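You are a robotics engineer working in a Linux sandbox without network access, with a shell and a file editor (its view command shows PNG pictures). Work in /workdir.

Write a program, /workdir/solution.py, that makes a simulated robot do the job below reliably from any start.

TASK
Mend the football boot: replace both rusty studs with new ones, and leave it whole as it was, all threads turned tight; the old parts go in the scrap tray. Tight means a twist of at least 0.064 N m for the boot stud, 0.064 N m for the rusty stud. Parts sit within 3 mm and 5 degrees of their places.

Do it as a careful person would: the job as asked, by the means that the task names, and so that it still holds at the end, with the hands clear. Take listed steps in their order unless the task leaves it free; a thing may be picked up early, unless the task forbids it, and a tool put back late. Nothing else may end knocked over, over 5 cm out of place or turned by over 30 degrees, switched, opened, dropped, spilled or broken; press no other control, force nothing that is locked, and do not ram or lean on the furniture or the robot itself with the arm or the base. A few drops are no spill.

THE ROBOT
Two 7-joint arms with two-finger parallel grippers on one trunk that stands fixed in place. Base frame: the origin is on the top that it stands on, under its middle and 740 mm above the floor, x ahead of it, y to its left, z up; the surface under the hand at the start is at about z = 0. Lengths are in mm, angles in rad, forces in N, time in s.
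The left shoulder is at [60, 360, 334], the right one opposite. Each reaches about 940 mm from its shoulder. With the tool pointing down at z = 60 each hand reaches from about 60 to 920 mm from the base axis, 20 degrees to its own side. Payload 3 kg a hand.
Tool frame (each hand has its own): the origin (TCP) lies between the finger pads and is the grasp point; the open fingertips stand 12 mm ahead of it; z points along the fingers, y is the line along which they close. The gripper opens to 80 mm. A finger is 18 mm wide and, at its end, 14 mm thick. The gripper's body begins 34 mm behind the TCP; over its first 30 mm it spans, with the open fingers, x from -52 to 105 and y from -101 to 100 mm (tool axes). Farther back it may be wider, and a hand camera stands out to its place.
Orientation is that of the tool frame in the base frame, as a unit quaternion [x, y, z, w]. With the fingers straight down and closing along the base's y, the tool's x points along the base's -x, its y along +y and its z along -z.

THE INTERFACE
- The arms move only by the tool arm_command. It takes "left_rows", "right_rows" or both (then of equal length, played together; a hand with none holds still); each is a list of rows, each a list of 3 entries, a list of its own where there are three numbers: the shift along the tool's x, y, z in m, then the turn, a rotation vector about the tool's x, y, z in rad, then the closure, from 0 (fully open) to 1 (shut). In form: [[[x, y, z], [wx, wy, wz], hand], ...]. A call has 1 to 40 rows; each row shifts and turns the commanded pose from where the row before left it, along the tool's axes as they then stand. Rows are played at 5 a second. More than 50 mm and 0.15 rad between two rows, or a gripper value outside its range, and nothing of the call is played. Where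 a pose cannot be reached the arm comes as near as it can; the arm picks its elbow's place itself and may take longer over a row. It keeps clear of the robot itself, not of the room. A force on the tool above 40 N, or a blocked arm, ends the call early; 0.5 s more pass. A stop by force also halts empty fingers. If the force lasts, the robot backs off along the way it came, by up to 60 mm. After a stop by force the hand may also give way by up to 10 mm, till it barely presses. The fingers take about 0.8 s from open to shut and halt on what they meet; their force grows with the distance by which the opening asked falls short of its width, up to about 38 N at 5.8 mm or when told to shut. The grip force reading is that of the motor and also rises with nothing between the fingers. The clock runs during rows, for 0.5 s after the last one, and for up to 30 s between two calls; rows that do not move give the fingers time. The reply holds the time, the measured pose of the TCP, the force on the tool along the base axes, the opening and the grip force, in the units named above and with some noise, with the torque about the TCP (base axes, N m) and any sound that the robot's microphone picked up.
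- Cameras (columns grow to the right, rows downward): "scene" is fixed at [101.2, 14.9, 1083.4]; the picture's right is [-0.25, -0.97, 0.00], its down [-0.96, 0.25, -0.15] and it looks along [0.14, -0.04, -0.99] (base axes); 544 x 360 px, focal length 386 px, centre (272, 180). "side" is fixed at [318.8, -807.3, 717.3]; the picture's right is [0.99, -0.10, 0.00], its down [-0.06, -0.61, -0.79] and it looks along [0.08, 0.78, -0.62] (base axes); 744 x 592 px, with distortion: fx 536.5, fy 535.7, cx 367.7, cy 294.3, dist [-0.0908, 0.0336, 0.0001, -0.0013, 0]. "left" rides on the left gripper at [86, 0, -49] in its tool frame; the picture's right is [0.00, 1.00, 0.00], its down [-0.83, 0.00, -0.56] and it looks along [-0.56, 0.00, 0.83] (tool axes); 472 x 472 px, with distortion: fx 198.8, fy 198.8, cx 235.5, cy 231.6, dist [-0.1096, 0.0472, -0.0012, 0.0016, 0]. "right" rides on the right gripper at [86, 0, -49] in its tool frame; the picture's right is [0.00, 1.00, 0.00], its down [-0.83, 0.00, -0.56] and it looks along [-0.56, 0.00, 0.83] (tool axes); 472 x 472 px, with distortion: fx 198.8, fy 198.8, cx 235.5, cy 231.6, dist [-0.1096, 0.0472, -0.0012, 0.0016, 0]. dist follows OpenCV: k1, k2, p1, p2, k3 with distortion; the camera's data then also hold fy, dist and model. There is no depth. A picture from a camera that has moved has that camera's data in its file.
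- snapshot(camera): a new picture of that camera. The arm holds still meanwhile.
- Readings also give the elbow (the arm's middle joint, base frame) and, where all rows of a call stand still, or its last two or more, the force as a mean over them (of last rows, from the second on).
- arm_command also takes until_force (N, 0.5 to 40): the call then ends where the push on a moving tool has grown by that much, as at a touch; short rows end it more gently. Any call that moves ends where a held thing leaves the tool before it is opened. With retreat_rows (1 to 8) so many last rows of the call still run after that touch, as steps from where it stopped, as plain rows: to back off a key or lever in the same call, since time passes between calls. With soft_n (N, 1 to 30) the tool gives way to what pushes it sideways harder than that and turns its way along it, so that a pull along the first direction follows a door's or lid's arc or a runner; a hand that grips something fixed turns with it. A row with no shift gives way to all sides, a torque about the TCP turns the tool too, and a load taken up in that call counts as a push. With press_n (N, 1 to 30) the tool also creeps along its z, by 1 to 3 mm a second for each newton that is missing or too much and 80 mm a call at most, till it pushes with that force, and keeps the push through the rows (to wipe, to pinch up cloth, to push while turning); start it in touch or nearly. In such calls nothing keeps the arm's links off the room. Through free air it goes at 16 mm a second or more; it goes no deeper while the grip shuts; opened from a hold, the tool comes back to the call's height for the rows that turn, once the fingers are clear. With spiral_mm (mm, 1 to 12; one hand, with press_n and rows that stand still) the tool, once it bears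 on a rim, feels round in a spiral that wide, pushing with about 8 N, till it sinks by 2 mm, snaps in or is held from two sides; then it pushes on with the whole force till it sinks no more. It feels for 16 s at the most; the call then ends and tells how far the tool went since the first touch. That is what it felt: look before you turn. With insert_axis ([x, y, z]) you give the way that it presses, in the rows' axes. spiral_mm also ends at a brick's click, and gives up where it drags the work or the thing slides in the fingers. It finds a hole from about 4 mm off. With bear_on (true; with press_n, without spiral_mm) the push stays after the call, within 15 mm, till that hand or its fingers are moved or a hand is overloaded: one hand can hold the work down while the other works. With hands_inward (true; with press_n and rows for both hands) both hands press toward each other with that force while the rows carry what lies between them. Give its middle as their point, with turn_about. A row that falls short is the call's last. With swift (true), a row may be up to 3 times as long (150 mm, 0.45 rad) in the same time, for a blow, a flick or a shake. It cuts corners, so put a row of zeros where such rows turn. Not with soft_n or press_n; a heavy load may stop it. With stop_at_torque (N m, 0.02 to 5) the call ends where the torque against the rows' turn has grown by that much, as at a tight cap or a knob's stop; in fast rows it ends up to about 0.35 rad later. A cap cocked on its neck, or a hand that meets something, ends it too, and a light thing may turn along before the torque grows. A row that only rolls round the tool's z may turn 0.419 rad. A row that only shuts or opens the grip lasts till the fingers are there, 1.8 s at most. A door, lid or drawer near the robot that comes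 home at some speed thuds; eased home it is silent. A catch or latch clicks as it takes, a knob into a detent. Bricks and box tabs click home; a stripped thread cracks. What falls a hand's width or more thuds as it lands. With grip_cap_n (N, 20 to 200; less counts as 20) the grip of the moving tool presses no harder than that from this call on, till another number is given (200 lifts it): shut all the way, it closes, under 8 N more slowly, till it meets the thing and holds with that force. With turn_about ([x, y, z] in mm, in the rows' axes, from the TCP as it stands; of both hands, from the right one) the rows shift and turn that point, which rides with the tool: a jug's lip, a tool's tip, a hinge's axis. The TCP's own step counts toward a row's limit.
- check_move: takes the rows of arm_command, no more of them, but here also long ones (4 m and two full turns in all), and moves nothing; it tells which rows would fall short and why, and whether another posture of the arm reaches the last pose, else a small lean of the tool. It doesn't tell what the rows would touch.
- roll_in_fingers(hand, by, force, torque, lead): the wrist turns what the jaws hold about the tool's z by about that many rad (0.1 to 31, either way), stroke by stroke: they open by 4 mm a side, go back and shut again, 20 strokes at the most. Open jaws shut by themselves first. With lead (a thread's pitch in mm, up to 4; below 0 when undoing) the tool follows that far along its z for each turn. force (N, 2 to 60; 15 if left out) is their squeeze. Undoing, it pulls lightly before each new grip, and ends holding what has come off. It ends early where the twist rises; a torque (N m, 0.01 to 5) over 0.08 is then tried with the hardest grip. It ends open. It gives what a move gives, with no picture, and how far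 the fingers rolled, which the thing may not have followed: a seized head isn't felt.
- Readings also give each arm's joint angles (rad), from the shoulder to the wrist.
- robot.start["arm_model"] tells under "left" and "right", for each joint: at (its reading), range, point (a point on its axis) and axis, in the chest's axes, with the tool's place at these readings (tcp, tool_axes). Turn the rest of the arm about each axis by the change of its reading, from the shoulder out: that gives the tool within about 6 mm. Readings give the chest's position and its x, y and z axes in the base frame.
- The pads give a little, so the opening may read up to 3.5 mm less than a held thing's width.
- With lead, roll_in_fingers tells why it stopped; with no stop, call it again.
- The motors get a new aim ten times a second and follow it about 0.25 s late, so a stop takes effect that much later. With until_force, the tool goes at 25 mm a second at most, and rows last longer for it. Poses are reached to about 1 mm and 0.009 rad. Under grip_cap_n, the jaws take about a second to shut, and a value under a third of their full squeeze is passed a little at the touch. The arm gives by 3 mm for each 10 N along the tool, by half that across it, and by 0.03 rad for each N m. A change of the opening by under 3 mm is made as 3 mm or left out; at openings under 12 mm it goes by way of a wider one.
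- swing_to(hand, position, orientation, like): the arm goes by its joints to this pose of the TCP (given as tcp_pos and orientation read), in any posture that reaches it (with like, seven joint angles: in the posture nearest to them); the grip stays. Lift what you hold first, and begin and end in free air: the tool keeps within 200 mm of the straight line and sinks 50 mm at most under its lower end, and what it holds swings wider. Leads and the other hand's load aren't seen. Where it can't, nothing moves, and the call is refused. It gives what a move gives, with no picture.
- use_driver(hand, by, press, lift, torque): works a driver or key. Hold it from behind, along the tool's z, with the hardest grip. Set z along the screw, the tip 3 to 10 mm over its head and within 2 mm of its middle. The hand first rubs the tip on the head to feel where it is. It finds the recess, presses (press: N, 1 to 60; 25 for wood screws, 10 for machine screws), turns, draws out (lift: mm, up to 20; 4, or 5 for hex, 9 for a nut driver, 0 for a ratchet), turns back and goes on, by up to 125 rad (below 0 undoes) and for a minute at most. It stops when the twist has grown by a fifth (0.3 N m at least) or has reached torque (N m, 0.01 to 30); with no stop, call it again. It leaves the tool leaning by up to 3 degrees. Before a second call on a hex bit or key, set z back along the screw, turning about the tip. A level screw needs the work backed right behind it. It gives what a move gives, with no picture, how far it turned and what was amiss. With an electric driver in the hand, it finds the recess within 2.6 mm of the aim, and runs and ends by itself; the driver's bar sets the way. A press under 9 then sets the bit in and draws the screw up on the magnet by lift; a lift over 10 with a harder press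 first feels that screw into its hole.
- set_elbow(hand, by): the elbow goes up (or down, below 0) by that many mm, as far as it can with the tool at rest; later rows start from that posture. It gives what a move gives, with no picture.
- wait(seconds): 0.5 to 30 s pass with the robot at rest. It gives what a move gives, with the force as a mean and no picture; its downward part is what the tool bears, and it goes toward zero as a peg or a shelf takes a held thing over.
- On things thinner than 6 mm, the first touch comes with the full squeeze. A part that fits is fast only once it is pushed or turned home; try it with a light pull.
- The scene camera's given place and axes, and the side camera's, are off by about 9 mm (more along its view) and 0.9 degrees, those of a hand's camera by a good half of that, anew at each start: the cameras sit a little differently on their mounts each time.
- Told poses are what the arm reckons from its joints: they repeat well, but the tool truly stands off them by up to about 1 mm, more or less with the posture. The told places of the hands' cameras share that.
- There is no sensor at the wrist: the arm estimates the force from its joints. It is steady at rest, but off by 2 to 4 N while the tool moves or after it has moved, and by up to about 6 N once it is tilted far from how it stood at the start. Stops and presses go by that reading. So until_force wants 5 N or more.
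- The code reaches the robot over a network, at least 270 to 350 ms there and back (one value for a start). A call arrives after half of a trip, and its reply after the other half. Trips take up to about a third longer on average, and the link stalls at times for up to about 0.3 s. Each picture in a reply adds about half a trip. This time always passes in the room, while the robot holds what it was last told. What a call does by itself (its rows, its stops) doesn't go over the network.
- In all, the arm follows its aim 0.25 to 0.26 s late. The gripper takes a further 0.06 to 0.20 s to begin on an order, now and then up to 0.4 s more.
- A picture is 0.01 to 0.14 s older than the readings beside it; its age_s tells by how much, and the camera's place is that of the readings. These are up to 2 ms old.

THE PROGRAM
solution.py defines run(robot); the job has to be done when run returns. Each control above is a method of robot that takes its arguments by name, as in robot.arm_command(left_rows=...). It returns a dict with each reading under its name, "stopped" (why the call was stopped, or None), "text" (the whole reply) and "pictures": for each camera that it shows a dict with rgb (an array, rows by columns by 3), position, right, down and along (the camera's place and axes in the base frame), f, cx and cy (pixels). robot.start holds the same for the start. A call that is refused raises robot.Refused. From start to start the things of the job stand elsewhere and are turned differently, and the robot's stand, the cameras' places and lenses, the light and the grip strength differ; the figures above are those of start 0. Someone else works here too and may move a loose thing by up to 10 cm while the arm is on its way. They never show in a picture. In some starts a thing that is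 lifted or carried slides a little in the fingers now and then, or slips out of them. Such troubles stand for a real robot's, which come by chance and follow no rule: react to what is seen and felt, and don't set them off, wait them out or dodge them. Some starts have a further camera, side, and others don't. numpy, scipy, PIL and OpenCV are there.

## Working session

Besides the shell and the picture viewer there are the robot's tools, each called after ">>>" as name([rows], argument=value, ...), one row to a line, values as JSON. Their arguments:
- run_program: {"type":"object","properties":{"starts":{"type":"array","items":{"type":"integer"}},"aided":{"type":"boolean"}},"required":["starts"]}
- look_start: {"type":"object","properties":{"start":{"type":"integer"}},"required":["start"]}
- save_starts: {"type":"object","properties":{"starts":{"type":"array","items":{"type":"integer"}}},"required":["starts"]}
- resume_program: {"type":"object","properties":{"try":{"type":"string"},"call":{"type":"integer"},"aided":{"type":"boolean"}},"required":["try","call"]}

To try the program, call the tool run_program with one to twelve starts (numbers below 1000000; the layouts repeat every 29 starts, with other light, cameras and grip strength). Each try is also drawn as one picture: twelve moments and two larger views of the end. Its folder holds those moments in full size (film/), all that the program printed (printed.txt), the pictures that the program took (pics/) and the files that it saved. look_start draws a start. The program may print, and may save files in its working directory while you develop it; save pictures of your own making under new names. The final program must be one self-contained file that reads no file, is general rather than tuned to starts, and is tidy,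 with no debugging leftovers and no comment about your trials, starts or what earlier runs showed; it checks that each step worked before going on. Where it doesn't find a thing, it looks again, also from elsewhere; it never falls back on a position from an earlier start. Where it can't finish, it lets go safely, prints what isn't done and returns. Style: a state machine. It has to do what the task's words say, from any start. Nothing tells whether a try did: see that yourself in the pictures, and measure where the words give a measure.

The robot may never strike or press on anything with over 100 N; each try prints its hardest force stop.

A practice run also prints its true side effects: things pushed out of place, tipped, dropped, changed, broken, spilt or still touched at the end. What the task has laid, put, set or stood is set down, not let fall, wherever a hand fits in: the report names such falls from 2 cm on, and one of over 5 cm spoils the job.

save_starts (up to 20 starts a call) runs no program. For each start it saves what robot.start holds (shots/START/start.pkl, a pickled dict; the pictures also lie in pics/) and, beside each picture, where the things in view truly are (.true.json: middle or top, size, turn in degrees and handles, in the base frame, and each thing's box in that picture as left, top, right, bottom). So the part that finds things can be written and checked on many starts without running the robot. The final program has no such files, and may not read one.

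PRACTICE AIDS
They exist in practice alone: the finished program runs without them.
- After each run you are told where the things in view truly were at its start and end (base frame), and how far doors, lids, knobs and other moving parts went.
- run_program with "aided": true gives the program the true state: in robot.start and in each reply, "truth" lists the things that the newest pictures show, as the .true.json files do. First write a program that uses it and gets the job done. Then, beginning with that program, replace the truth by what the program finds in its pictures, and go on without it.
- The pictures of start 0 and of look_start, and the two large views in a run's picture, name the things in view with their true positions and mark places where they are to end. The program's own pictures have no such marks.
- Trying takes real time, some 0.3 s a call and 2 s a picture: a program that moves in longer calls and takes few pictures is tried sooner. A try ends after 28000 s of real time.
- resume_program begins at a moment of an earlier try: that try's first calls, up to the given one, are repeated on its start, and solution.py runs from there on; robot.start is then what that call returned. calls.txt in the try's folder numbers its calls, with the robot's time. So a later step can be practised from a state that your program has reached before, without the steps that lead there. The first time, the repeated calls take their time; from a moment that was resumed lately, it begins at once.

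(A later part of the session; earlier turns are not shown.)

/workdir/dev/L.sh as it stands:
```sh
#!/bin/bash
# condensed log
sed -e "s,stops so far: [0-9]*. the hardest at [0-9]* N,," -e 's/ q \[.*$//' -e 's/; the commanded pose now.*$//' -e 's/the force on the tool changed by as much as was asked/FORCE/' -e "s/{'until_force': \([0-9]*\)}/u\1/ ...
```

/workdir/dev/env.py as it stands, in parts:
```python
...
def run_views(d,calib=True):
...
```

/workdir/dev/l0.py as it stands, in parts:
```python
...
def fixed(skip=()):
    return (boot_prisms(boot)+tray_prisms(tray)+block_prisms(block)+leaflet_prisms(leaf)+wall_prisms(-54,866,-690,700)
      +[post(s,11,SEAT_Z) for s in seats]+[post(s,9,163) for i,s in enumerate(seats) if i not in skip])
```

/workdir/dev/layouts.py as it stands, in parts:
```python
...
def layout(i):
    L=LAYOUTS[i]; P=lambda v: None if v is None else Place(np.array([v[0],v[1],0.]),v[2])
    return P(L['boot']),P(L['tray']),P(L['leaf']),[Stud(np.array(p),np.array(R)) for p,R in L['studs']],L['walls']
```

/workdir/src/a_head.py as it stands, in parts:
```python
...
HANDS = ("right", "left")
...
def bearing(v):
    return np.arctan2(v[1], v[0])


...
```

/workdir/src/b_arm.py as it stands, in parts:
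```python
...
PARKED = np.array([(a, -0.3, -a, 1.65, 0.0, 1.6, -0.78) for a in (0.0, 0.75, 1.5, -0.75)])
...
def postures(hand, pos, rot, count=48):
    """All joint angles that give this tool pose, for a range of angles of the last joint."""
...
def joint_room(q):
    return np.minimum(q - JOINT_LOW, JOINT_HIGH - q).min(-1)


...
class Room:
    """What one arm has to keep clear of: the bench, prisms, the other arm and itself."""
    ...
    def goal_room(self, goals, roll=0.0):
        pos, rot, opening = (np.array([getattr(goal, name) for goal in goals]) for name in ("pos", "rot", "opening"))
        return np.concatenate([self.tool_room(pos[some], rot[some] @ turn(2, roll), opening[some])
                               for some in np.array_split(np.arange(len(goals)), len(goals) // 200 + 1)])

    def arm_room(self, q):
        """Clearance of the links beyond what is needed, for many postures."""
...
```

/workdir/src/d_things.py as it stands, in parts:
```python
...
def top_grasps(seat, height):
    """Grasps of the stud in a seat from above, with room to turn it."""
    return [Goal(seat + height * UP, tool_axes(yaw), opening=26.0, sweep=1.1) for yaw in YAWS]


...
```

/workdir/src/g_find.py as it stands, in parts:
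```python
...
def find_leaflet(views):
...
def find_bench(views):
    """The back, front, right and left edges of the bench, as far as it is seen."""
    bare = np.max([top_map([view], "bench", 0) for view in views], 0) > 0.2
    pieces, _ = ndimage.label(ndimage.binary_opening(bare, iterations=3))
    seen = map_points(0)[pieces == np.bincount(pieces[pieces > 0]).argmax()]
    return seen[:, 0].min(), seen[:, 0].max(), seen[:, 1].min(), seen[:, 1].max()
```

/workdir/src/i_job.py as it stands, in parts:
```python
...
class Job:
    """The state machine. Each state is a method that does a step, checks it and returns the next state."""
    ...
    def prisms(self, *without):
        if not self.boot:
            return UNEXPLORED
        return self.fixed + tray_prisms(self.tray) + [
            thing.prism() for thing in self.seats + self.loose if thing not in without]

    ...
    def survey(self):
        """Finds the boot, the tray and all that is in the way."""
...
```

```bash
cd /workdir && dev/L.sh runs/034_start58/log.txt 260 | sed -n '232,275p'
```

```text
[177] t699 arm_c l 15 u8 -> [335.2, -348.5, 14.2] w 30.0 F [-0.5, 0.6, 0.7] 
[178] t700 arm_c l 1  -> [335.3, -348.5, 14.3] w 17.0 F [-0.5, 0.5, 0.8] 
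[179] t705 arm_c l 16 u15 -> [335.4, -348.7, 74.2] w 17.0 F [0.7, 0.2, -0.5] 
[180] snap left
  held mid [-2.3  0.   6.9] [ 0.98 -0.   -0.2 ] true [-3.1  0.6  6.8] [ 0.98 -0.   -0.2 ] w 17.0
## insert call 180 t705
[181] t708 swing l   -> [381.5, -187.1, 136.5] w 17.0 F [-0.1, -2.6, -1.4] dq 0.05
[182] t710 swing l   -> [279.4, -79.6, 219.7] w 17.0 F [-0.1, -0.1, -0.6] dq 0.06
[184] t714 arm_c l 12 u10 -> [278.9, -79.9, 171.5] w 17.0 F [-1.0, -0.7, -0.3] 
  near l #0/3 c1.7 [279. -80. 159.] y120 t78 o27 n6
[185] snap left
  before lowering: held mid [-2.3  0.   6.9] [ 0.98 -0.   -0.2 ] true [-3.2 -0.1  6.5] [ 0.98  0.01 -0.21] w 17.0
[186] t716 arm_c l 1 u8 -> [278.8, -79.9, 171.4] w 17.0 F [-1.1, -0.4, -0.4] 
[187] t719 arm_c l 21 u6 -> [279.1, -79.9, 158.9] w 16.8 F [-1.4, -0.6, 0.9]  stopped in row 15: FORCE
[188] t721 arm_c l 8 u6 -> [279.2, -80.0, 158.9] w 16.8 F [-1.2, -0.4, 1.3]  stopped in row 4: FORCE
[189] t738 arm_c l 3 {'press_n': 6, 'spiral_mm': 5, 'insert_axis': [-0.9790688714882547, -0.0021014184574588146, 0.20351837490305952]} -> [279.6, -80.1, 158.5] w 16.8 F [0.1, 4.7, 8.9]  the left tool went since the first touch: [0.4, -0.1, -0.4]
TROUBLE the stud does not go into its seat
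## recover call 189 t738
[190] t740 arm_c l 16 u15 -> [279.8, -80.9, 158.8] w 16.8 F [1.1, -0.5, -1.2]  stopped in row 4: FORCE
[191] t742 arm_c l 15 u15 -> [279.3, -80.0, 159.2] w 15.1 F [-0.2, 1.5, 0.6]  stopped in row 3: FORCE
[193] t744 arm_c l 16 u15 -> [279.8, -80.8, 159.1] w 15.1 F [-1.9, -2.8, 1.7]  stopped in row 4: FORCE
[194] t745 arm_c l 15 u15 -> [279.9, -81.0, 158.9] w 15.1 F [-2.6, -2.7, 1.2]  stopped in row 3: FORCE
[196] t747 arm_c l 16 u15 -> [279.7, -80.8, 159.6] w 14.9 F [-1.1, -1.0, 3.5]  stopped in row 4: FORCE
[197] t748 arm_c l 15 u15 -> [279.9, -80.3, 161.2] w 14.9 F [-1.4, 0.1, 4.8]  stopped in row 3: FORCE
[199] t750 arm_c l 16 u15 -> [279.9, -80.2, 161.2] w 14.9 F [0.6, -4.4, -0.3]  stopped in row 4: FORCE
[200] t752 arm_c l 15 u15 -> [279.5, -79.8, 161.9] w 14.9 F [-0.1, -4.0, 2.3]  stopped in row 3: FORCE
[202] t754 arm_c l 15 u15 -> [279.4, -79.8, 162.0] w 14.9 F [-0.1, -1.3, 1.0]  stopped in row 3: FORCE
[203] t755 arm_c l 14 u15 -> [279.1, -79.6, 162.7] w 14.9 F [2.2, -0.7, 0.5]  stopped in row 3: FORCE
[205] t757 arm_c l 15 u15 -> [279.1, -79.6, 162.7] w 14.9 F [0.0, -0.6, 0.2]  stopped in row 3: FORCE
[206] t758 arm_c l 14 u15 -> [279.1, -80.0, 164.2] w 14.9 F [-0.2, -0.3, 3.5]  stopped in row 3: FORCE
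[208] t760 arm_c l 15 u15 -> [279.4, -80.1, 165.0] w 14.9 F [0.1, -1.3, 3.2]  stopped in row 5: FORCE
[209] t762 arm_c l 14 u15 -> [279.6, -80.5, 166.8] w 14.9 F [-0.2, 1.7, 4.4]  stopped in row 4: FORCE
[211] t764 arm_c l 15 u15 -> [279.7, -80.6, 166.8] w 14.9 F [-0.3, -0.7, -0.2]  stopped in row 3: FORCE
[212] t765 arm_c l 13 u15 -> [279.7, -80.5, 167.2] w 14.6 F [-0.5, -0.9, 0.5]  stopped in row 3: FORCE
[214] t767 arm_c l 15 u15 -> [279.7, -80.4, 167.1] w 14.6 F [-0.4, -1.2, 0.3]  stopped in row 4: FORCE
[215] t769 arm_c l 13 u15 -> [279.2, -79.6, 173.1] w 10.3 F [-3.5, 3.3, 19.2]  stopped in row 3: FORCE
[216] t770 arm_c l 12 u15 -> [281.7, -76.9, 178.6] w 0.0 F [-2.0, -0.2, 1.4]  stopped in row 5: the held thing left the tool; the commanded pose is now the measured one
TROUBLE the left hand has lost its stud
## recover call 216 t770
[217] t772 arm_c l 1  -> [281.6, -77.0, 178.6] w 25.9 F [-2.0, -0.3, 1.6] 
[218] t775 arm_c l 11 u15 -> [279.3, -79.0, 219.6] w 25.9 F [-0.4, -0.8, -0.5] 
## choose call 218 t775
## pick call 218 t775
[219] t778 swing l   -> [504.8, 82.4, 415.3] w 25.9 F [0.9, -0.6, -0.5] dq 0.03
```

```bash
cd /workdir && dev/L.sh runs/034_start57/log.txt 260 | sed -n '356,385p;408,452p'
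```

```text
[284] t973 arm_c l 1  -> [563.3, 317.7, 14.7] w 16.9 F [-0.6, -1.6, 1.0] 
[285] t977 arm_c l 16 u15 -> [564.7, 317.3, 74.6] w 16.9 F [0.3, -1.7, -1.2] 
[286] snap left
  held mid [-2.8  0.   7.4] [ 0.98 -0.01 -0.21] true [-3.2  0.6  7.4] [-0.98  0.    0.2 ] w 16.9
## insert call 286 t977
[287] t981 swing l   -> [403.5, 207.7, 174.5] w 16.9 F [2.1, -2.7, -0.5] dq 0.01
[288] t984 swing l   -> [278.2, -80.2, 220.6] w 16.9 F [1.2, -1.3, -1.4] dq 0.03
[290] t987 arm_c l 12 u10 -> [278.1, -80.1, 172.4] w 16.9 F [1.4, -2.5, 1.8] 
  near l #0/3 c1.7 [278. -80. 160.] y117 t78 o27 n6
[291] snap left
  before lowering: held mid [-2.8  0.   7.4] [ 0.98 -0.01 -0.21] true [-3.8  0.3  7.8] [ 0.98  0.01 -0.22] w 16.9
[292] t989 arm_c l 1 u8 -> [278.1, -80.1, 172.1] w 16.9 F [1.7, -2.8, 1.3] 
[293] t992 arm_c l 21 u6 -> [278.7, -79.4, 159.8] w 16.9 F [4.0, -0.7, 1.5]  stopped in row 15: FORCE
[294] t994 arm_c l 8 u6 -> [278.7, -79.2, 159.9] w 16.7 F [3.6, -0.7, 0.7]  stopped in row 3: FORCE
[295] t1012 arm_c l 3 {'press_n': 6, 'spiral_mm': 5, 'insert_axis': [-0.9777259155712605, 0.007659341296648525, 0.20974596184728111]} -> [278.6, -77.5, 158.7] w 15.1 F [0.3, -4.5, 2.2]  the left tool went since the first touch: [-0.1, 1.6, -1.2]
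TROUBLE the stud does not go into its seat
## recover call 295 t1012
[296] t1016 arm_c l 16 u15 -> [277.6, -79.2, 218.0] w 15.1 F [1.5, -2.2, -2.0] 
[297] t1022 arm_c l 27 u15 -> [278.3, -80.3, 220.3] w 15.1 F [-0.9, -3.6, -2.3] 
[298] snap left
  held mid [-2.8  0.   7.4] [ 0.98 -0.01 -0.21] true [-3.2  0.2  5.7] [ 0.98  0.02 -0.21] w 15.1
## set_down call 298 t1022
[299] t1026 swing l   -> [516.0, 112.7, 200.8] w 15.1 F [-0.7, -2.0, 0.6] dq 0.00
[300] t1028 swing l   -> [559.9, 320.8, 77.5] w 15.1 F [-0.8, -4.1, -0.1] dq 0.01
[302] t1032 arm_c l 12 u10 -> [560.0, 319.5, 29.6] w 15.1 F [-1.4, -2.1, 2.4] 
  near l #0/3 c0.6 [560. 320.  17.] y165 t-12 o36 n6
[303] snap left
  before lowering: held mid [-2.8  0.   7.4] [ 0.98 -0.01 -0.21] true [-3.   0.5  5.3] [ 0.59  0.79 -0.16] w 15.1
[304] t1034 arm_c l 1 u8 -> [559.5, 319.8, 29.1] w 15.1 F [-1.4, -2.4, 1.9] 
[305] t1038 arm_c l 20 u6 -> [559.8, 319.4, 14.1] w 15.1 F [0.5, -1.8, 2.2]  stopped in row 18: FORCE
## insert call 322 t1069
[323] t1073 swing l   -> [399.7, 216.4, 164.0] w 16.9 F [0.4, -0.8, -1.5] dq 0.02
[324] t1076 swing l   -> [277.3, -80.0, 220.3] w 16.9 F [2.7, -1.4, 1.3] dq 0.04
[326] t1080 arm_c l 12 u10 -> [279.0, -79.4, 171.1] w 16.9 F [0.6, -2.8, 1.8] 
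  near l #0/3 c1.8 [278. -80. 160.] y122 t78 o27 n6
[327] snap left
  before lowering: held mid [-2.3  0.   7.4] [ 0.98  0.   -0.21] true [-2.7  0.1  6.9] [ 0.98  0.   -0.21] w 16.9
[328] t1081 arm_c l 1 u8 -> [278.1, -79.8, 171.0] w 16.9 F [0.5, -3.5, 1.4] 
[329] t1085 arm_c l 20 u6 -> [279.1, -79.6, 158.7] w 16.9 F [4.5, -1.8, 2.5]  stopped in row 14: FORCE
[330] t1086 arm_c l 8 u6 -> [279.1, -79.7, 158.7] w 16.9 F [4.4, -1.6, 2.7]  stopped in row 4: FORCE
[331] t1091 arm_c l 3 {'press_n': 6, 'spiral_mm': 5, 'insert_axis': [-0.9771694242746103, -0.011868422183298089, 0.21212981124232744]} -> [279.3, -79.7, 158.7] w 16.9 F [2.1, -3.5, 2.9]  the left tool went since the first touch: [0.1, 0.0, 0.0] stopped in row 
[332] t1093 arm_c l 1  -> [279.3, -79.7, 158.6] w 26.8 F [1.7, -3.7, 1.8] 
[333] t1097 arm_c l 16 u15 -> [278.0, -81.2, 220.1] w 26.8 F [0.6, -2.9, -1.6] 
## choose call 333 t1097
## unscrew call 333 t1097
[334] t1102 swing l   -> [506.0, 83.6, 415.2] w 26.8 F [-1.9, 0.0, 0.6] dq 0.02
[335] t1105 swing l   -> [528.3, 359.1, 638.0] w 26.8 F [0.6, -3.3, 0.3] dq 0.02
[336] t1107 arm_c r 1  -> [528.1, -360.2, 638.6] w 25.9 F [1.1, 0.3, 0.2] 
[337] t1109 swing r   -> [402.2, -73.7, 470.0] w 25.9 F [-0.5, 0.0, 0.3] dq 0.02
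[338] t1111 swing r   -> [274.5, -74.2, 207.2] w 25.9 F [0.6, -0.2, -0.1] dq 0.04
[340] t1114 arm_c r 6 u10 -> [275.5, -74.8, 183.3] w 25.9 F [1.3, -0.1, -0.3] 
  near r #0/6 c4.0 [275. -74. 159.] y-120 t0 o26 n5
[341] t1118 arm_c r 15 u8 -> [275.1, -74.3, 159.4] w 25.9 F [1.2, 0.0, 0.4] 
[342] t1166 roll_ r  {'force': 15, 'by': -25, 'lead': -0.4} -> [275.5, -75.3, 166.6] w 15.1 F [0.3, -0.4, -0.4]  fingers rolled: -7.173 strokes: 7 stopped: it has come off its thread and is still held
[343] t1167 arm_c r 1  -> [275.5, -75.4, 166.6] w 15.1 F [0.3, -0.5, -0.3] 
[344] t1170 arm_c r 11 u15 -> [274.6, -74.1, 207.3] w 15.1 F [0.9, -1.4, 0.1] 
[345] snap right
  held mid [0.  0.  5.5] [ 0.  0. -1.] true [ 1.1 -0.4  7.3] [-0.01 -0.01 -1.  ] w 15.1
  seat missing [274.8 -74.3 143.2] turned -7.2
## insert call 345 t1170
[346] t1173 swing r   -> [225.9, 107.4, 209.5] w 15.1 F [0.7, -0.4, -0.8] dq 0.12
[348] t1176 arm_c r 9 u10 -> [225.9, 105.6, 172.2] w 15.1 F [0.2, 0.1, 0.4] 
  near r #0/3 c1.5 [226. 107. 161.] y30 t0 o27 n5
[349] snap right
  before lowering: held mid [0.  0.  5.5] [ 0.  0. -1.] true [ 0.3 -0.3  6.2] [-0.    0.01 -1.  ] w 15.1
[350] t1178 arm_c r 1 u8 -> [225.3, 106.8, 174.0] w 15.1 F [1.1, 0.4, 0.5] 
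[351] t1181 arm_c r 21 u6 -> [225.3, 107.3, 161.4] w 14.9 F [1.8, -0.8, 0.7]  stopped in row 14: FORCE
[352] t1183 arm_c r 9 u6 -> [225.4, 107.3, 161.4] w 14.9 F [1.7, -0.9, 0.8]  stopped in row 5: FORCE
[353] t1188 arm_c r 3 {'press_n': 6, 'spiral_mm': 5, 'insert_axis': [0.0008913217041831168, 0.004380666312935857, 0.9999900076042134]} -> [225.4, 107.3, 161.3] w 14.9 F [1.8, -1.0, 0.3]  the right tool went since the first touch: [0.0, 0.0, -0.1] stopped in ro
[354] t1189 arm_c r 1  -> [225.3, 107.3, 161.2] w 27.0 F [1.7, -0.7, 0.0] 
[355] t1192 arm_c r 13 u15 -> [225.4, 106.6, 208.9] w 27.0 F [0.9, 0.0, -0.3] 
## choose call 355 t1192
## tighten call 355 t1192
[356] t1195 swing r   -> [225.5, 106.7, 208.6] w 27.0 F [0.5, 0.5, -0.5] dq 0.39
[358] t1197 arm_c r 6 u10 -> [225.8, 106.6, 184.0] w 27.0 F [1.8, 0.0, -0.2] 
```

```bash
cd /workdir && for f in runs/*/log.txt; do grep -H -B2 "spiral" $f | grep -v "^--" | sed -e "s,stops so far: [0-9]*. the hardest at [0-9]* N,," -e 's/; the commanded pose now.*$//' -e 's/the force on the tool changed by as much as was asked/FORCE/' -e "s/'insert_axis': \[[^]]*\]//" -e 's/runs.//; s/.log.txt//' -e 's/the [a-z]* tool went since the first touch://' | cut -c1-210; done | tail -75
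```

```text
029_start29-[97] t561 arm_c l 21 {'until_force': 6} -> [279.4, -79.7, 158.2] w 16.9 F [0.7, 1.1, 1.7]  stopped in row 15 (left hand): FORCE
029_start29-[98] t562 arm_c l 7 {'until_force': 6} -> [279.4, -79.7, 158.2] w 16.9 F [0.7, 1.1, 1.3]  stopped in row 4 (left hand): FORCE
029_start29:[99] t567 arm_c l 3 {'press_n': 6, 'spiral_mm': 5, } -> [279.4, -79.8, 158.1] w 16.9 F [0.2, 0.8, 2.2]   [0.0, 0.0, 0.0] stopped in row 3 (left hand): it sank and bears again, or is held from two si
029_start29-[120] t655 arm_c r 21 {'until_force': 6} -> [226.8, 108.7, 161.0] w 15.0 F [0.7, -1.4, 1.9]  stopped in row 16 (right hand): FORCE
029_start29-[121] t657 arm_c r 8 {'until_force': 6} -> [226.0, 108.2, 160.3] w 15.2 F [1.0, -1.4, 1.6]  stopped in row 3 (right hand): FORCE
029_start29:[122] t660 arm_c r 3 {'press_n': 6, 'spiral_mm': 5, } -> [225.9, 108.1, 160.2] w 15.2 F [1.4, -1.0, 1.4]   [-0.1, -0.1, -0.1] stopped in row 3 (right hand): it sank and bears again, or is held from 
029_start29-[151] t871 arm_c l 20 {'until_force': 6} -> [279.7, -80.9, 159.4] w 16.7 F [0.5, 0.4, 0.4]  stopped in row 14 (left hand): FORCE
029_start29-[152] t873 arm_c l 8 {'until_force': 6} -> [279.8, -80.9, 159.4] w 16.7 F [0.3, 0.3, 0.6]  stopped in row 4 (left hand): FORCE
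029_start29:[153] t877 arm_c l 3 {'press_n': 6, 'spiral_mm': 5, } -> [279.8, -81.0, 159.4] w 16.5 F [1.1, 0.5, 0.3]   [0.0, -0.1, 0.0] stopped in row 3 (left hand): it sank and bears again, or is held from two 
029_start47-[99] t550 arm_c r 21 {'until_force': 6} -> [282.6, -72.3, 157.4] w 16.8 F [-2.1, 1.3, 2.1]  stopped in row 17 (right hand): FORCE
029_start47-[100] t551 arm_c r 6 {'until_force': 6} -> [282.6, -72.3, 157.4] w 16.8 F [-1.8, 1.7, 2.3]  stopped in row 3 (right hand): FORCE
029_start47:[101] t556 arm_c r 3 {'press_n': 6, 'spiral_mm': 5, } -> [282.7, -72.2, 157.4] w 16.8 F [-1.4, 1.3, 2.5]   [0.0, 0.0, 0.0] stopped in row 3 (right hand): it sank and bears again, or is held from two
029_start47-[117] t608 arm_c r 21 {'until_force': 6} -> [225.3, 107.6, 160.1] w 15.0 F [-1.0, 0.5, -1.2]  stopped in row 14 (right hand): FORCE
029_start47-[118] t609 arm_c r 7 {'until_force': 6} -> [225.3, 107.6, 160.1] w 15.0 F [-1.2, 0.3, -1.1]  stopped in row 2 (right hand): FORCE
029_start47:[119] t615 arm_c r 3 {'press_n': 6, 'spiral_mm': 5, } -> [225.3, 107.7, 160.0] w 15.0 F [-1.4, 0.3, -0.5]   [0.0, 0.0, -0.2] stopped in row 3 (right hand): it sank and bears again, or is held from t
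029_start47-[148] t852 arm_c r 21 {'until_force': 6} -> [283.0, -72.1, 155.5] w 16.8 F [-3.1, -0.9, 1.5]  stopped in row 18 (right hand): FORCE
029_start47-[149] t854 arm_c r 6 {'until_force': 6} -> [283.0, -72.1, 155.5] w 16.8 F [-3.2, -1.0, 1.6]  stopped in row 4 (right hand): FORCE
029_start47:[150] t859 arm_c r 3 {'press_n': 6, 'spiral_mm': 5, } -> [283.0, -72.1, 155.4] w 16.8 F [-2.8, -1.9, 1.2]   [0.0, 0.0, 0.0] stopped in row 3 (right hand): it sank and bears again, or is held from tw
034_start33-[101] t562 arm_c l 20 {'until_force': 6} -> [279.4, 20.4, 158.7] w 17.0 F [0.0, 0.8, -1.3]   stopped in row 15 (left hand): the force on the tool passed its limit at 40 N (the readings are from afte
034_start33-[102] t563 arm_c l 8 {'until_force': 6} -> [279.5, 20.6, 157.0] w 17.0 F [-1.2, 0.1, 0.8]   stopped in row 5 (left hand): FORCE
034_start33:[103] t568 arm_c l 3 {'press_n': 6, 'spiral_mm': 5, } -> [279.5, 20.6, 157.0] w 17.0 F [-0.3, -0.2, 0.3]   [0.0, 0.0, 0.0]  stopped in row 3 (left hand): it sank and bears again, or is held from two
034_start33-[122] t628 arm_c r 21 {'until_force': 6} -> [225.9, 210.3, 160.8] w 15.0 F [-0.8, 0.2, -0.6]   stopped in row 15 (right hand): FORCE
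034_start33-[123] t630 arm_c r 8 {'until_force': 6} -> [226.1, 210.4, 160.7] w 15.0 F [0.2, 0.3, -0.5]   stopped in row 4 (right hand): FORCE
034_start33:[124] t635 arm_c r 3 {'press_n': 6, 'spiral_mm': 5, } -> [226.5, 208.2, 159.4] w 15.0 F [-0.3, -1.5, -3.3]   [0.3, -2.3, -1.5]  stopped in row 3 (right hand): it sank and bears again, or is held fro
034_start57-[293] t992 arm_c l 21 {'until_force': 6} -> [278.7, -79.4, 159.8] w 16.9 F [4.0, -0.7, 1.5]  stopped in row 15 (left hand): FORCE
034_start57-[294] t994 arm_c l 8 {'until_force': 6} -> [278.7, -79.2, 159.9] w 16.7 F [3.6, -0.7, 0.7]  stopped in row 3 (left hand): FORCE
034_start57:[295] t1012 arm_c l 3 {'press_n': 6, 'spiral_mm': 5, } -> [278.6, -77.5, 158.7] w 15.1 F [0.3, -4.5, 2.2]   [-0.1, 1.6, -1.2]
034_start57-[329] t1085 arm_c l 20 {'until_force': 6} -> [279.1, -79.6, 158.7] w 16.9 F [4.5, -1.8, 2.5]  stopped in row 14 (left hand): FORCE
034_start57-[330] t1086 arm_c l 8 {'until_force': 6} -> [279.1, -79.7, 158.7] w 16.9 F [4.4, -1.6, 2.7]  stopped in row 4 (left hand): FORCE
034_start57:[331] t1091 arm_c l 3 {'press_n': 6, 'spiral_mm': 5, } -> [279.3, -79.7, 158.7] w 16.9 F [2.1, -3.5, 2.9]   [0.1, 0.0, 0.0] stopped in row 3 (left hand): it sank and bears again, or is held from two
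034_start57-[351] t1181 arm_c r 21 {'until_force': 6} -> [225.3, 107.3, 161.4] w 14.9 F [1.8, -0.8, 0.7]  stopped in row 14 (right hand): FORCE
034_start57-[352] t1183 arm_c r 9 {'until_force': 6} -> [225.4, 107.3, 161.4] w 14.9 F [1.7, -0.9, 0.8]  stopped in row 5 (right hand): FORCE
034_start57:[353] t1188 arm_c r 3 {'press_n': 6, 'spiral_mm': 5, } -> [225.4, 107.3, 161.3] w 14.9 F [1.8, -1.0, 0.3]   [0.0, 0.0, -0.1] stopped in row 3 (right hand): it sank and bears again, or is held from t
034_start58-[187] t719 arm_c l 21 {'until_force': 6} -> [279.1, -79.9, 158.9] w 16.8 F [-1.4, -0.6, 0.9]  stopped in row 15 (left hand): FORCE
034_start58-[188] t721 arm_c l 8 {'until_force': 6} -> [279.2, -80.0, 158.9] w 16.8 F [-1.2, -0.4, 1.3]  stopped in row 4 (left hand): FORCE
034_start58:[189] t738 arm_c l 3 {'press_n': 6, 'spiral_mm': 5, } -> [279.6, -80.1, 158.5] w 16.8 F [0.1, 4.7, 8.9]   [0.4, -0.1, -0.4]
```

```bash
cd /workdir && cat dev/layouts.py; cat > dev/rebuild.py <<'E'
exec(open('/workdir/dev/env.py').read())
class Fake:
    Refused=Exception
    def __init__(s,r): s.start=r
def rebuild(d,n=6):
    V=run_views(d,calib=False)
    job=Job(Fake(V[n-1].r)); it=iter([V[:n],V[n:n+8]])
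    job.look_round=lambda places: next(it)
    job.survey(); return job,V
E
cat > tmp/t1.py <<'E'
exec(open('/workdir/dev/rebuild.py').read())
job,V=rebuild('runs/034_start45')
print(job.boot,job.tray,job.block)
for p in job.fixed[8:]: print(p.centre,p.half)
print(find_leaflet(V[:6]),find_bench(V[:6]))
print(layout(16))
print([(s.stud,s.pos) for s in job.seats])
E
OMP_NUM_THREADS=1 python3 tmp/t1.py; dev/L.sh runs/034_start45/log.txt 200 | grep "^##\|^  \|check\|REFUS\|reach\|TROU" | head -40
```

```text
LAYOUTS={0: {'boot': [246.0, 0.0, 1.5707963267948966], 'tray': [201.0, 206.0, -2.91469985083053], 'leaf': [555.0, -12.0, 0.0], 'studs': [([312.74, -394.05, 8.0], [[-0.4695, 0.0, -0.8829], [-0.8829, -0.0, 0.4695], [0.0, 1.0, 0.0]]), ([342.82, -357.26, 8.0], [[-0.809, 0.0, -0.5878], [-0.5878, -0.0, 0.809], [0.0, 1.0, 0.0]])], 'walls': [-54.0, 866.0, -690.0, 700.0]}, 1: {'boot': [196.0, 50.0, 1.5707963267948966], 'tray': [265.0, 351.0, -1.4835298641951802], 'leaf': [396.0, -75.0, 0.06981317007977318], 'studs': [([145.52, -179.55, 8.0], [[0.0698, -0.0, 0.9976], [0.9976, 0.0, -0.0698], [0.0, 1.0, 0.0]]), ([119.64, -70.94, 8.0], [[-0.9135, 0.0, -0.4067], [-0.4067, -0.0, 0.9135], [0.0, 1.0, 0.0]])], 'walls': [-104.0, 816.0, -640.0, 750.0]}, 2: {'boot': [246.0, 200.0, 1.5707963267948966], 'tray': [368.0, 431.0, -1.2740903539558606], 'leaf': [496.0, 142.0, 0.017453292519943295], 'studs': [([149.34, 159.51, 8.0], [[-0.9986, 0.0, -0.0523], [-0.0523, -0.0, 0.9986], [0.0, 1.0, 0.0]]), ([160.32, 127.52, 8.0], [[0.6947, -0.0, 0.7193], [0.7193, 0.0, -0.6947], [0.0, 1.0, 0.0]])], 'walls': [-54.0, 866.0, -490.0, 900.0]}, 3: {'boot': [246.0, -100.0, 1.5707963267948966], 'tray': [278.0, 187.0, -0.9948376736367679], 'leaf': [514.0, -198.0, -0.3141592653589793], 'studs': [([180.06, -229.36,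 8.0], [[0.4067, -0.0, 0.9135], [0.9135, 0.0, -0.4067], [0.0, 1.0, 0.0]]), ([372.12, -159.0, 8.0], [[0.6157, 0.0, -0.788], [-0.788, 0.0, -0.6157], [0.0, 1.0, 0.0]])], 'walls': [-54.0, 866.0, -790.0, 600.0]}, 4: {'boot': [246.0, 100.0, 1.5707963267948966], 'tray': [428.0, 312.0, -1.7453292519943295], 'leaf': [470.0, -6.0, -0.17453292519943295], 'studs': [([349.54, -88.68, 8.0], [[-0.1045, -0.0, 0.9945], [0.9945, -0.0, 0.1045], [0.0, 1.0, 0.0]]), ([231.17, -199.65, 8.0], [[0.6691, -0.0, 0.7431], [0.7431, 0.0, -0.6691], [0.0, 1.0, 0.0]])], 'walls': [-54.0, 866.0, -590.0, 800.0]}, 5: {'boot': [246.0, 0.0, 1.5707963267948966], 'tray': [248.0, 274.0, -1.3264502315156905], 'leaf': [475.0, 159.0, -0.24434609527920614], 'studs': [([126.02, -28.58, 8.0], [[0.9877, 0.0, -0.1564], [-0.1564, 0.0, -0.9877], [0.0, 1.0, 0.0]]), ([134.37, -106.61, 8.0], [[0.829, -0.0, 0.5592], [0.5592, 0.0, -0.829], [0.0, 1.0, 0.0]])], 'walls': [-54.0, 866.0, -690.0, 700.0]}, 6: {'boot': [196.0, 0.0, 1.5707963267948966], 'tray': [350.0, 258.0, -1.5533430342749532], 'leaf': [432.0, 96.0, -0.05235987755982989], 'studs': [([241.81, 84.91, 20.0], [[0.6018, -0.0, 0.7986], [0.7986, 0.0, -0.6018], [0.0, 1.0, 0.0]]), ([360.85, -271.69, 8.0], [[-0.8746, -0.0, 0.4848], [0.4848, -0.0, 0.8746], [0.0, 1.0, 0.0]])], 'walls': [-104.0, 816.0, -690.0, 700.0]}, 7: {'boot': [246.0, 0.0, 1.5707963267948966], 'tray': [229.0, 250.0, -0.8552113334772214], 'leaf': [563.0, 66.0, -0.10471975511965978], 'studs': [([327.88, 26.0, 8.0], [[0.6157, -0.0, 0.788], [0.788, 0.0, -0.6157], [0.0, 1.0, 0.0]]), ([235.15, -259.31, 8.0], [[0.8746, 0.0, -0.4848], [-0.4848, 0.0, -0.8746], [0.0, 1.0, 0.0]])], 'walls': [-54.0, 866.0, -690.0, 700.0]}, 8: {'boot': [246.0, -100.0, 1.5707963267948966], 'tray': [430.0, 169.0, -1.5184364492350666], 'leaf':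 [596.0, -79.0, 0.03490658503988659], 'studs': [([393.44, -247.9, 8.0], [[-0.1392, 0.0, -0.9903], [-0.9903, -0.0, 0.1392], [0.0, 1.0, 0.0]]), ([112.54, -114.68, 8.0], [[-0.1045, -0.0, 0.9945], [0.9945, -0.0, 0.1045], [0.0, 1.0, 0.0]])], 'walls': [-54.0, 866.0, -790.0, 600.0]}, 9: {'boot': [246.0, 0.0, 1.5707963267948966], 'tray': [211.0, 280.0, -2.129301687433082], 'leaf': [487.0, 16.0, 0.22689280275926285], 'studs': [([157.76, -48.38, 8.0], [[-0.9816, -0.0, 0.1908], [0.1908, -0.0, 0.9816], [0.0, 1.0, 0.0]]), ([297.61, -195.63, 8.0], [[-0.5592, -0.0, 0.829], [0.829, -0.0, 0.5592], [0.0, 1.0, 0.0]])], 'walls': [-54.0, 866.0, -690.0, 700.0]}, 10: {'boot': [246.0, 0.0, 1.5707963267948966], 'tray': [317.0, 323.0, -2.129301687433082], 'leaf': [571.0, 56.0, -0.29670597283903605], 'studs': [([223.81, -350.91, 8.0], [[-0.6018, -0.0, 0.7986], [0.7986, -0.0, 0.6018], [0.0, 1.0, 0.0]]), ([334.32, -193.48, 8.0], [[0.6947, -0.0, 0.7193], [0.7193, 0.0, -0.6947], [0.0, 1.0, 0.0]])], 'walls': [-54.0, 866.0, -690.0, 700.0]}, 11: {'boot': [246.0, 0.0, 1.5707963267948966], 'tray': [316.0, 326.0, -1.3962634015954636], 'leaf': [519.0, 108.0, 0.17453292519943295], 'studs': [([334.02, -201.58, 8.0], [[0.9877, 0.0, -0.1564], [-0.1564, 0.0, -0.9877], [0.0, 1.0, 0.0]]), ([386.0, -282.88, 8.0], [[0.788, -0.0, 0.6157], [0.6157, 0.0, -0.788], [0.0, 1.0, 0.0]])], 'walls': [-54.0, 866.0, -690.0, 700.0]}, 12: {'boot': [246.0, -100.0, 1.5707963267948966], 'tray': [287.0, 218.0, -2.2165681500327987], 'leaf': [454.0, -186.0, -0.03490658503988659], 'studs': [([312.09, -215.05, 8.0], [[-0.7771, 0.0, -0.6293], [-0.6293, -0.0, 0.7771], [0.0, 1.0, 0.0]]), ([170.28, -156.68, 8.0], [[-0.2588, 0.0, -0.9659], [-0.9659, -0.0, 0.2588], [0.0, 1.0, 0.0]])], 'walls': [-54.0, 866.0, -790.0, 600.0]}, 13: {'boot': [246.0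, 0.0, 1.5707963267948966], 'tray': [262.0, 337.0, -0.9948376736367679], 'leaf': [505.0, 4.0, 0.22689280275926285], 'studs': [([237.43, -334.69, 8.0], [[0.9703, -0.0, 0.2419], [0.2419, 0.0, -0.9703], [0.0, 1.0, 0.0]]), ([142.13, -69.6, 8.0], [[0.9848, 0.0, -0.1736], [-0.1736, 0.0, -0.9848], [0.0, 1.0, 0.0]])], 'walls': [-54.0, 866.0, -690.0, 700.0]}, 14: {'boot': [246.0, -50.0, 1.5707963267948966], 'tray': [284.0, 266.0, -1.7453292519943295], 'leaf': [574.0, 16.0, -0.3141592653589793], 'studs': [([219.39, -213.37, 8.0], [[0.5592, 0.0, -0.829], [-0.829, 0.0, -0.5592], [0.0, 1.0, 0.0]]), ([398.46, -289.67, 8.0], [[0.9744, 0.0, -0.225], [-0.225, 0.0, -0.9744], [0.0, 1.0, 0.0]])], 'walls': [-54.0, 866.0, -740.0, 650.0]}, 15: {'boot': [246.0, 100.0, 1.5707963267948966], 'tray': [327.0, 338.0, -1.6580627893946132], 'leaf': [459.0, 31.0, 0.15707963267948966], 'studs': [([366.37, -258.61, 8.0], [[0.829, -0.0, 0.5592], [0.5592, 0.0, -0.829], [0.0, 1.0, 0.0]]), ([180.05, -98.74, 8.0], [[-0.8829, 0.0, -0.4695], [-0.4695, -0.0, 0.8829], [0.0, 1.0, 0.0]])], 'walls': [-54.0, 866.0, -590.0, 800.0]}, 16: {'boot': [254.0, 0.0, -1.5707963267948966], 'tray': [349.0, -210.0, 0.2617993877991494], 'leaf': None, 'studs': [([221.03, 141.57, 8.0], [[-0.3746, 0.0, -0.9272], [-0.9272, -0.0, 0.3746], [0.0, 1.0, 0.0]]), ([288.48, 166.45, 8.0], [[0.0698, 0.0, -0.9976], [-0.9976, 0.0, -0.0698], [0.0, 1.0, 0.0]])], 'walls': [-366.0, 554.0, -700.0, 690.0]}, 17: {'boot': [246.0, 50.0, 1.5707963267948966], 'tray': [361.0, 249.0, -1.7976891295541595], 'leaf': [574.0, 86.0, 0.0], 'studs': [([329.82, 42.98, 8.0], [[0.766, -0.0, 0.6428], [0.6428, 0.0, -0.766], [0.0, 1.0, 0.0]]), ([275.11, -130.5, 8.0], [[-0.9998, 0.0, -0.0175], [-0.0175, -0.0, 0.9998], [0.0, 1.0, 0.0]])], 'walls': [-54.0, 866.0, -640.0, 750.0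]}, 18: {'boot': [246.0, 0.0, 1.5707963267948966], 'tray': [413.0, 308.0, -1.0122909661567112], 'leaf': [520.0, 5.0, 0.06981317007977318], 'studs': [([341.75, -46.21, 8.0], [[0.2756, -0.0, 0.9613], [0.9613, 0.0, -0.2756], [0.0, 1.0, 0.0]]), ([360.0, -202.5, 8.0], [[-1.0, 0.0, -0.0], [-0.0, -0.0, 1.0], [0.0, 1.0, 0.0]])], 'walls': [-54.0, 866.0, -690.0, 700.0]}, 19: {'boot': [246.0, 0.0, 1.5707963267948966], 'tray': [438.0, 266.0, -1.064650843716541], 'leaf': [489.0, -48.0, -0.19198621771937624], 'studs': [([367.36, 27.94, 8.0], [[0.9135, -0.0, 0.4067], [0.4067, 0.0, -0.9135], [0.0, 1.0, 0.0]]), ([149.85, -37.12, 8.0], [[-0.3256, -0.0, 0.9455], [0.9455, -0.0, 0.3256], [0.0, 1.0, 0.0]])], 'walls': [-54.0, 866.0, -690.0, 700.0]}, 20: {'boot': [246.0, -100.0, 1.5707963267948966], 'tray': [162.0, 103.0, 2.321287905152458], 'leaf': [461.0, -68.0, -0.17453292519943295], 'studs': [([383.87, -445.6, 8.0], [[0.9848, -0.0, 0.1736], [0.1736, 0.0, -0.9848], [0.0, 1.0, 0.0]]), ([371.34, -114.49, 8.0], [[-0.9986, 0.0, -0.0523], [-0.0523, -0.0, 0.9986], [0.0, 1.0, 0.0]])], 'walls': [-54.0, 866.0, -790.0, 600.0]}, 21: {'boot': [246.0, -200.0, 1.5707963267948966], 'tray': [245.0, 68.0, -1.361356816555577], 'leaf': None, 'studs': [([220.65, -488.83, 8.0], [[-0.7431, -0.0, 0.6691], [0.6691, -0.0, 0.7431], [0.0, 1.0, 0.0]]), ([152.32, -195.28, 8.0], [[-0.9659, -0.0, 0.2588], [0.2588, -0.0, 0.9659], [0.0, 1.0, 0.0]])], 'walls': [-54.0, 866.0, -890.0, 500.0]}, 22: {'boot': [246.0, 0.0, 1.5707963267948966], 'tray': [399.0, 270.0, -1.0471975511965976], 'leaf': [568.0, 31.0, 0.10471975511965978], 'studs': [([308.54, -349.68, 8.0], [[-0.1045, -0.0, 0.9945], [0.9945, -0.0, 0.1045], [0.0, 1.0, 0.0]]), ([359.24, -345.38, 8.0], [[-0.9816, 0.0, -0.1908], [-0.1908, -0.0, 0.9816], [0.0, 1.0, 0.0]])], 'walls':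 [-54.0, 866.0, -690.0, 700.0]}, 23: {'boot': [246.0, 100.0, 1.5707963267948966], 'tray': [323.0, 336.0, -0.9250245035569946], 'leaf': [469.0, -1.0, 0.10471975511965978], 'studs': [([391.79, 10.95, 8.0], [[0.454, 0.0, -0.891], [-0.891, 0.0, -0.454], [0.0, 1.0, 0.0]]), ([205.57, -173.03, 8.0], [[-0.9272, -0.0, 0.3746], [0.3746, -0.0, 0.9272], [0.0, 1.0, 0.0]])], 'walls': [-54.0, 866.0, -590.0, 800.0]}, 24: {'boot': [246.0, -50.0, 1.5707963267948966], 'tray': [419.0, 170.0, -1.6231562043547265], 'leaf': [581.0, -96.0, -0.2617993877991494], 'studs': [([368.85, -142.69, 8.0], [[-0.8746, -0.0, 0.4848], [0.4848, -0.0, 0.8746], [0.0, 1.0, 0.0]]), ([315.36, -234.06, 8.0], [[0.9135, -0.0, 0.4067], [0.4067, 0.0, -0.9135], [0.0, 1.0, 0.0]])], 'walls': [-54.0, 866.0, -740.0, 650.0]}, 25: {'boot': [196.0, -50.0, 1.5707963267948966], 'tray': [268.0, 200.0, -1.4486232791552935], 'leaf': [408.0, 76.0, -0.2617993877991494], 'studs': [([175.97, -274.43, 8.0], [[-0.3746, -0.0, 0.9272], [0.9272, -0.0, 0.3746], [0.0, 1.0, 0.0]]), ([315.85, -196.84, 8.0], [[-0.8988, 0.0, -0.4384], [-0.4384, -0.0, 0.8988], [0.0, 1.0, 0.0]])], 'walls': [-104.0, 816.0, -740.0, 650.0]}, 26: {'boot': [146.0, -50.0, 1.5707963267948966], 'tray': [284.0, 259.0, -1.4835298641951802], 'leaf': [436.0, -83.0, 0.15707963267948966], 'studs': [([252.37, -201.61, 8.0], [[0.829, -0.0, 0.5592], [0.5592, 0.0, -0.829], [0.0, 1.0, 0.0]]), ([294.79, -329.25, 8.0], [[-0.9613, 0.0, -0.2756], [-0.2756, -0.0, 0.9613], [0.0, 1.0, 0.0]])], 'walls': [-154.0, 766.0, -740.0, 650.0]}, 27: {'boot': [246.0, 100.0, 1.5707963267948966], 'tray': [398.0, 37.0, 1.7278759594743862], 'leaf': [514.0, 37.0, -0.13962634015954636], 'studs': [([245.68, -181.46, 8.0], [[-0.9945, 0.0, -0.1045], [-0.1045, -0.0, 0.9945], [0.0, 1.0, 0.0]]), ([212.64, -189.94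, 8.0], [[-0.9135, 0.0, -0.4067], [-0.4067, -0.0, 0.9135], [0.0, 1.0, 0.0]])], 'walls': [-54.0, 866.0, -590.0, 800.0]}, 28: {'boot': [246.0, 0.0, 1.5707963267948966], 'tray': [252.0, 303.0, -0.9599310885968813], 'leaf': [536.0, -135.0, 0.20943951023931956], 'studs': [([338.18, -26.02, 8.0], [[0.766, 0.0, -0.6428], [-0.6428, 0.0, -0.766], [0.0, 1.0, 0.0]]), ([387.0, -271.0, 19.5], [[0.8988, 0.4384, 0.0], [0.4384, -0.8988, -0.0], [0.0, 0.0, -1.0]])], 'walls': [-54.0, 866.0, -690.0, 700.0]}}
def layout_of(truth):
    best=None
    for i,L in LAYOUTS.items():
        pts=[np.array(s[0])+np.array(s[1])[:,2]*6.5 for s in L['studs']]+[np.array([*L['tray'][:2],4])]
        n=sum(any(norm(np.array(t.get('centre',t.get('top')))-p)<3 for t in truth) for p in pts)
        if best is None or n>best[0]: best=(n,i)
    return best[1]
def layout(i):
    L=LAYOUTS[i]; P=lambda v: None if v is None else Place(np.array([v[0],v[1],0.]),v[2])
    return P(L['boot']),P(L['tray']),P(L['leaf']),[Stud(np.array(p),np.array(R)) for p,R in L['studs']],L['walls']
Place(pos=array([251.74,  -2.01,   0.  ]), yaw=np.float64(4.713449260083484)) Place(pos=array([ 347.21, -210.19,    0.  ]), yaw=np.float64(0.2708909558896037)) Place(pos=array([171.3 , 266.46,   0.  ]), yaw=np.float64(0.0004250860085238506))
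[1288.    0. 1000.] (np.float64(712.0), np.float64(2000.0), np.float64(1000.0))
[-1165.     0.  1000.] (np.float64(835.0), np.float64(2000.0), np.float64(1000.0))
[   0.  1346.5 1000. ] (np.float64(2000.0), np.float64(653.5), np.float64(1000.0))
[    0. -1348.  1000.] (np.float64(2000.0), np.float64(652.0), np.float64(1000.0))
[171.3  266.46   8.  ] (np.float64(47.5), np.float64(47.5), np.float64(8.0))
[-258.86  -80.58   77.16] (np.float64(168.9161370945521), np.float64(225.0), np.float64(106.0))
(Place(pos=array([-86.39, -83.  ,   0.  ]), yaw=np.float64(3.12757640009791)), np.float32(0.7011673)) (np.float64(-330.0), np.float64(576.0), np.float64(-696.0), np.float64(693.0))
(Place(pos=array([254.,   0.,   0.]), yaw=-1.5707963267948966), Place(pos=array([ 349., -210.,    0.]), yaw=0.2617993877991494), None, [Stud(pos=array([221.03, 141.57,   8.  ]), rot=array([[-0.37,  0.  , -0.93],
       [-0.93, -0.  ,  0.37],
       [ 0.  ,  1.  ,  0.  ]]), rusty=False), Stud(pos=array([288.48, 166.45,   8.  ]), rot=array([[ 0.07,  0.  , -1.  ],
       [-1.  ,  0.  , -0.07],
       [ 0.  ,  1.  ,  0.  ]]), rusty=False)], [-366.0, 554.0, -700.0, 690.0])
[('rusty', array([221.66,  71.96, 143.2 ])), ('good', array([281.66,  72.02, 143.2 ])), ('good', array([221.72,  15.96, 143.2 ])), ('good', array([282.72,  16.02, 143.2 ])), ('good', array([ 231.85, -110.03,  143.2 ])), ('rusty', array([ 271.85, -109.99,  143.2 ]))]
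## survey call 0 t0
  near r #0/3 c0.1 [ 384. -260.  331.] y180 t34 o80 n1
  near r #0/3 c0.1 [ 214. -100.  331.] y180 t34 o80 n1
  near r #0/3 c0.2 [494. -60. 331.] y180 t34 o80 n1
  near l #0/3 c0.2 [384. 260. 331.] y180 t34 o80 n1
  near l #0/3 c0.1 [214. 100. 331.] y180 t34 o80 n1
  near l #0/3 c0.2 [494.  60. 331.] y180 t34 o80 n1
  seats [('rusty', [221.7, 72.0, 143.2]), ('rusty', [271.9, -110.0, 143.2])] spots [[216.0, 141.0, 8.0], [282.0, 164.0, 8.0], [203.0, -119.0, 20.0], [305.0, -95.0, 20.0]] {'right': array([ 1.41, -1.56
## choose call 14 t22
## unscrew call 14 t22
  near r #0/3 c2.9 [222.  72. 157.] y-90 t0 o26 n6
  held mid [0.  0.  5.5] [ 0.  0. -1.] true [0.2 0.5 4.2] [-0.01 -0.01 -1.  ] w 14.9
  seat missing [222.9  73.  143.2] turned -40.7
## discard call 35 t241
  near r #0/3 c1.4 [ 374. -203.   22.] y30 t0 o26 n7
  before lowering: held mid [0.  0.  5.5] [ 0.  0. -1.] true [0.8 0.7 3.4] [-0.06 -0.11 -0.99] w 14.9
## choose call 47 t267
## unscrew call 47 t267
TROUBLE there is no way to get there
## recover call 47 t267
## choose call 47 t267
## unscrew call 47 t267
TROUBLE there is no way to get there
## recover call 47 t267
## choose call 47 t267
## unscrew call 47 t267
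TROUBLE there is no way to get there
## recover call 47 t267
## choose call 47 t267
## unscrew call 47 t267
TROUBLE there is no way to get there
## recover call 47 t267
## choose call 47 t267
## unscrew call 47 t267
TROUBLE there is no way to get there
## recover call 47 t267
## choose call 47 t267
## unscrew call 47 t267
TROUBLE there is no way to get there
## recover call 47 t267
```

```bash
cd /workdir && cat > tmp/t1.py <<'E'
exec(open('/workdir/dev/rebuild.py').read())
job,V=rebuild('runs/034_start45')
seat=job.seats[5]; P=job.prisms(seat)
for h in HANDS:
    room=Room(h,P,PARKED[0])
    goals=top_grasps(seat.pos,13.5)
    rolls=1.1*np.linspace(-1,1,7)
    R=np.array([room.goal_room(goals,r) for r in rolls])
    print(h); print(R[3].round(1)); print(R.min(0).round(1))
    for g in goals[::2]:
        q=postures(h,g.pos,g.rot); q=q[joint_room(q)>0.06]
        if len(q): print(round(np.degrees(bearing(g.rot[:,0]))),len(q),room.arm_room(q).max().round(1),np.min([room.arm_room(q+r*np.eye(7)[6]) for r in rolls[::3]],0).max().round(1),np.min([joint_room(q+r*np.eye(7)[6]) for r in rolls[::3]],0).max().round(2))
E
OMP_NUM_THREADS=1 python3 tmp/t1.py
```

```text
right
[6.7 6.7 6.7 6.7 2.7 0.1 0.5 0.1 2.7 6.7 6.7 6.7 6.7 6.7 6.7 6.7 2.7 0.1 0.5 0.1 2.7 6.7 6.7 6.7]
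[ 2.  -0.1  0.2  0.2 -0.1 -0.   0.5 -0.  -0.1  0.2  0.2 -0.1  2.  -0.1  0.2  0.2 -0.1 -0.   0.5 -0.  -0.1  0.2  0.2 -0.1]
0 24 46.0 46.0 0.2
30 21 46.0 46.0 0.21
60 18 46.0 46.0 0.12
90 14 46.0 46.0 -0.49
120 11 46.0 46.0 -0.13
150 19 46.0 46.0 0.22
180 22 46.0 46.0 0.21
-150 22 46.0 46.0 0.2
-120 25 46.0 46.0 0.22
-90 22 46.0 46.0 0.21
-60 22 46.0 46.0 0.21
-30 25 46.0 46.0 0.22
left
[6.7 6.7 6.7 6.7 2.7 0.1 0.5 0.1 2.7 6.7 6.7 6.7 6.7 6.7 6.7 6.7 2.7 0.1 0.5 0.1 2.7 6.7 6.7 6.7]
[ 2.  -0.1  0.2  0.2 -0.1 -0.   0.5 -0.  -0.1  0.2  0.2 -0.1  2.  -0.1  0.2  0.2 -0.1 -0.   0.5 -0.  -0.1  0.2  0.2 -0.1]
0 21 46.0 46.0 0.77
30 22 46.0 46.0 0.76
60 22 46.0 46.0 0.78
90 21 46.0 46.0 0.77
120 22 46.0 46.0 0.78
150 20 46.0 46.0 0.76
180 21 46.0 46.0 0.6
-150 18 46.0 46.0 0.12
-120 13 46.0 46.0 -0.49
-90 10 46.0 46.0 -0.25
-60 16 46.0 46.0 0.24
-30 22 46.0 46.0 0.73
```

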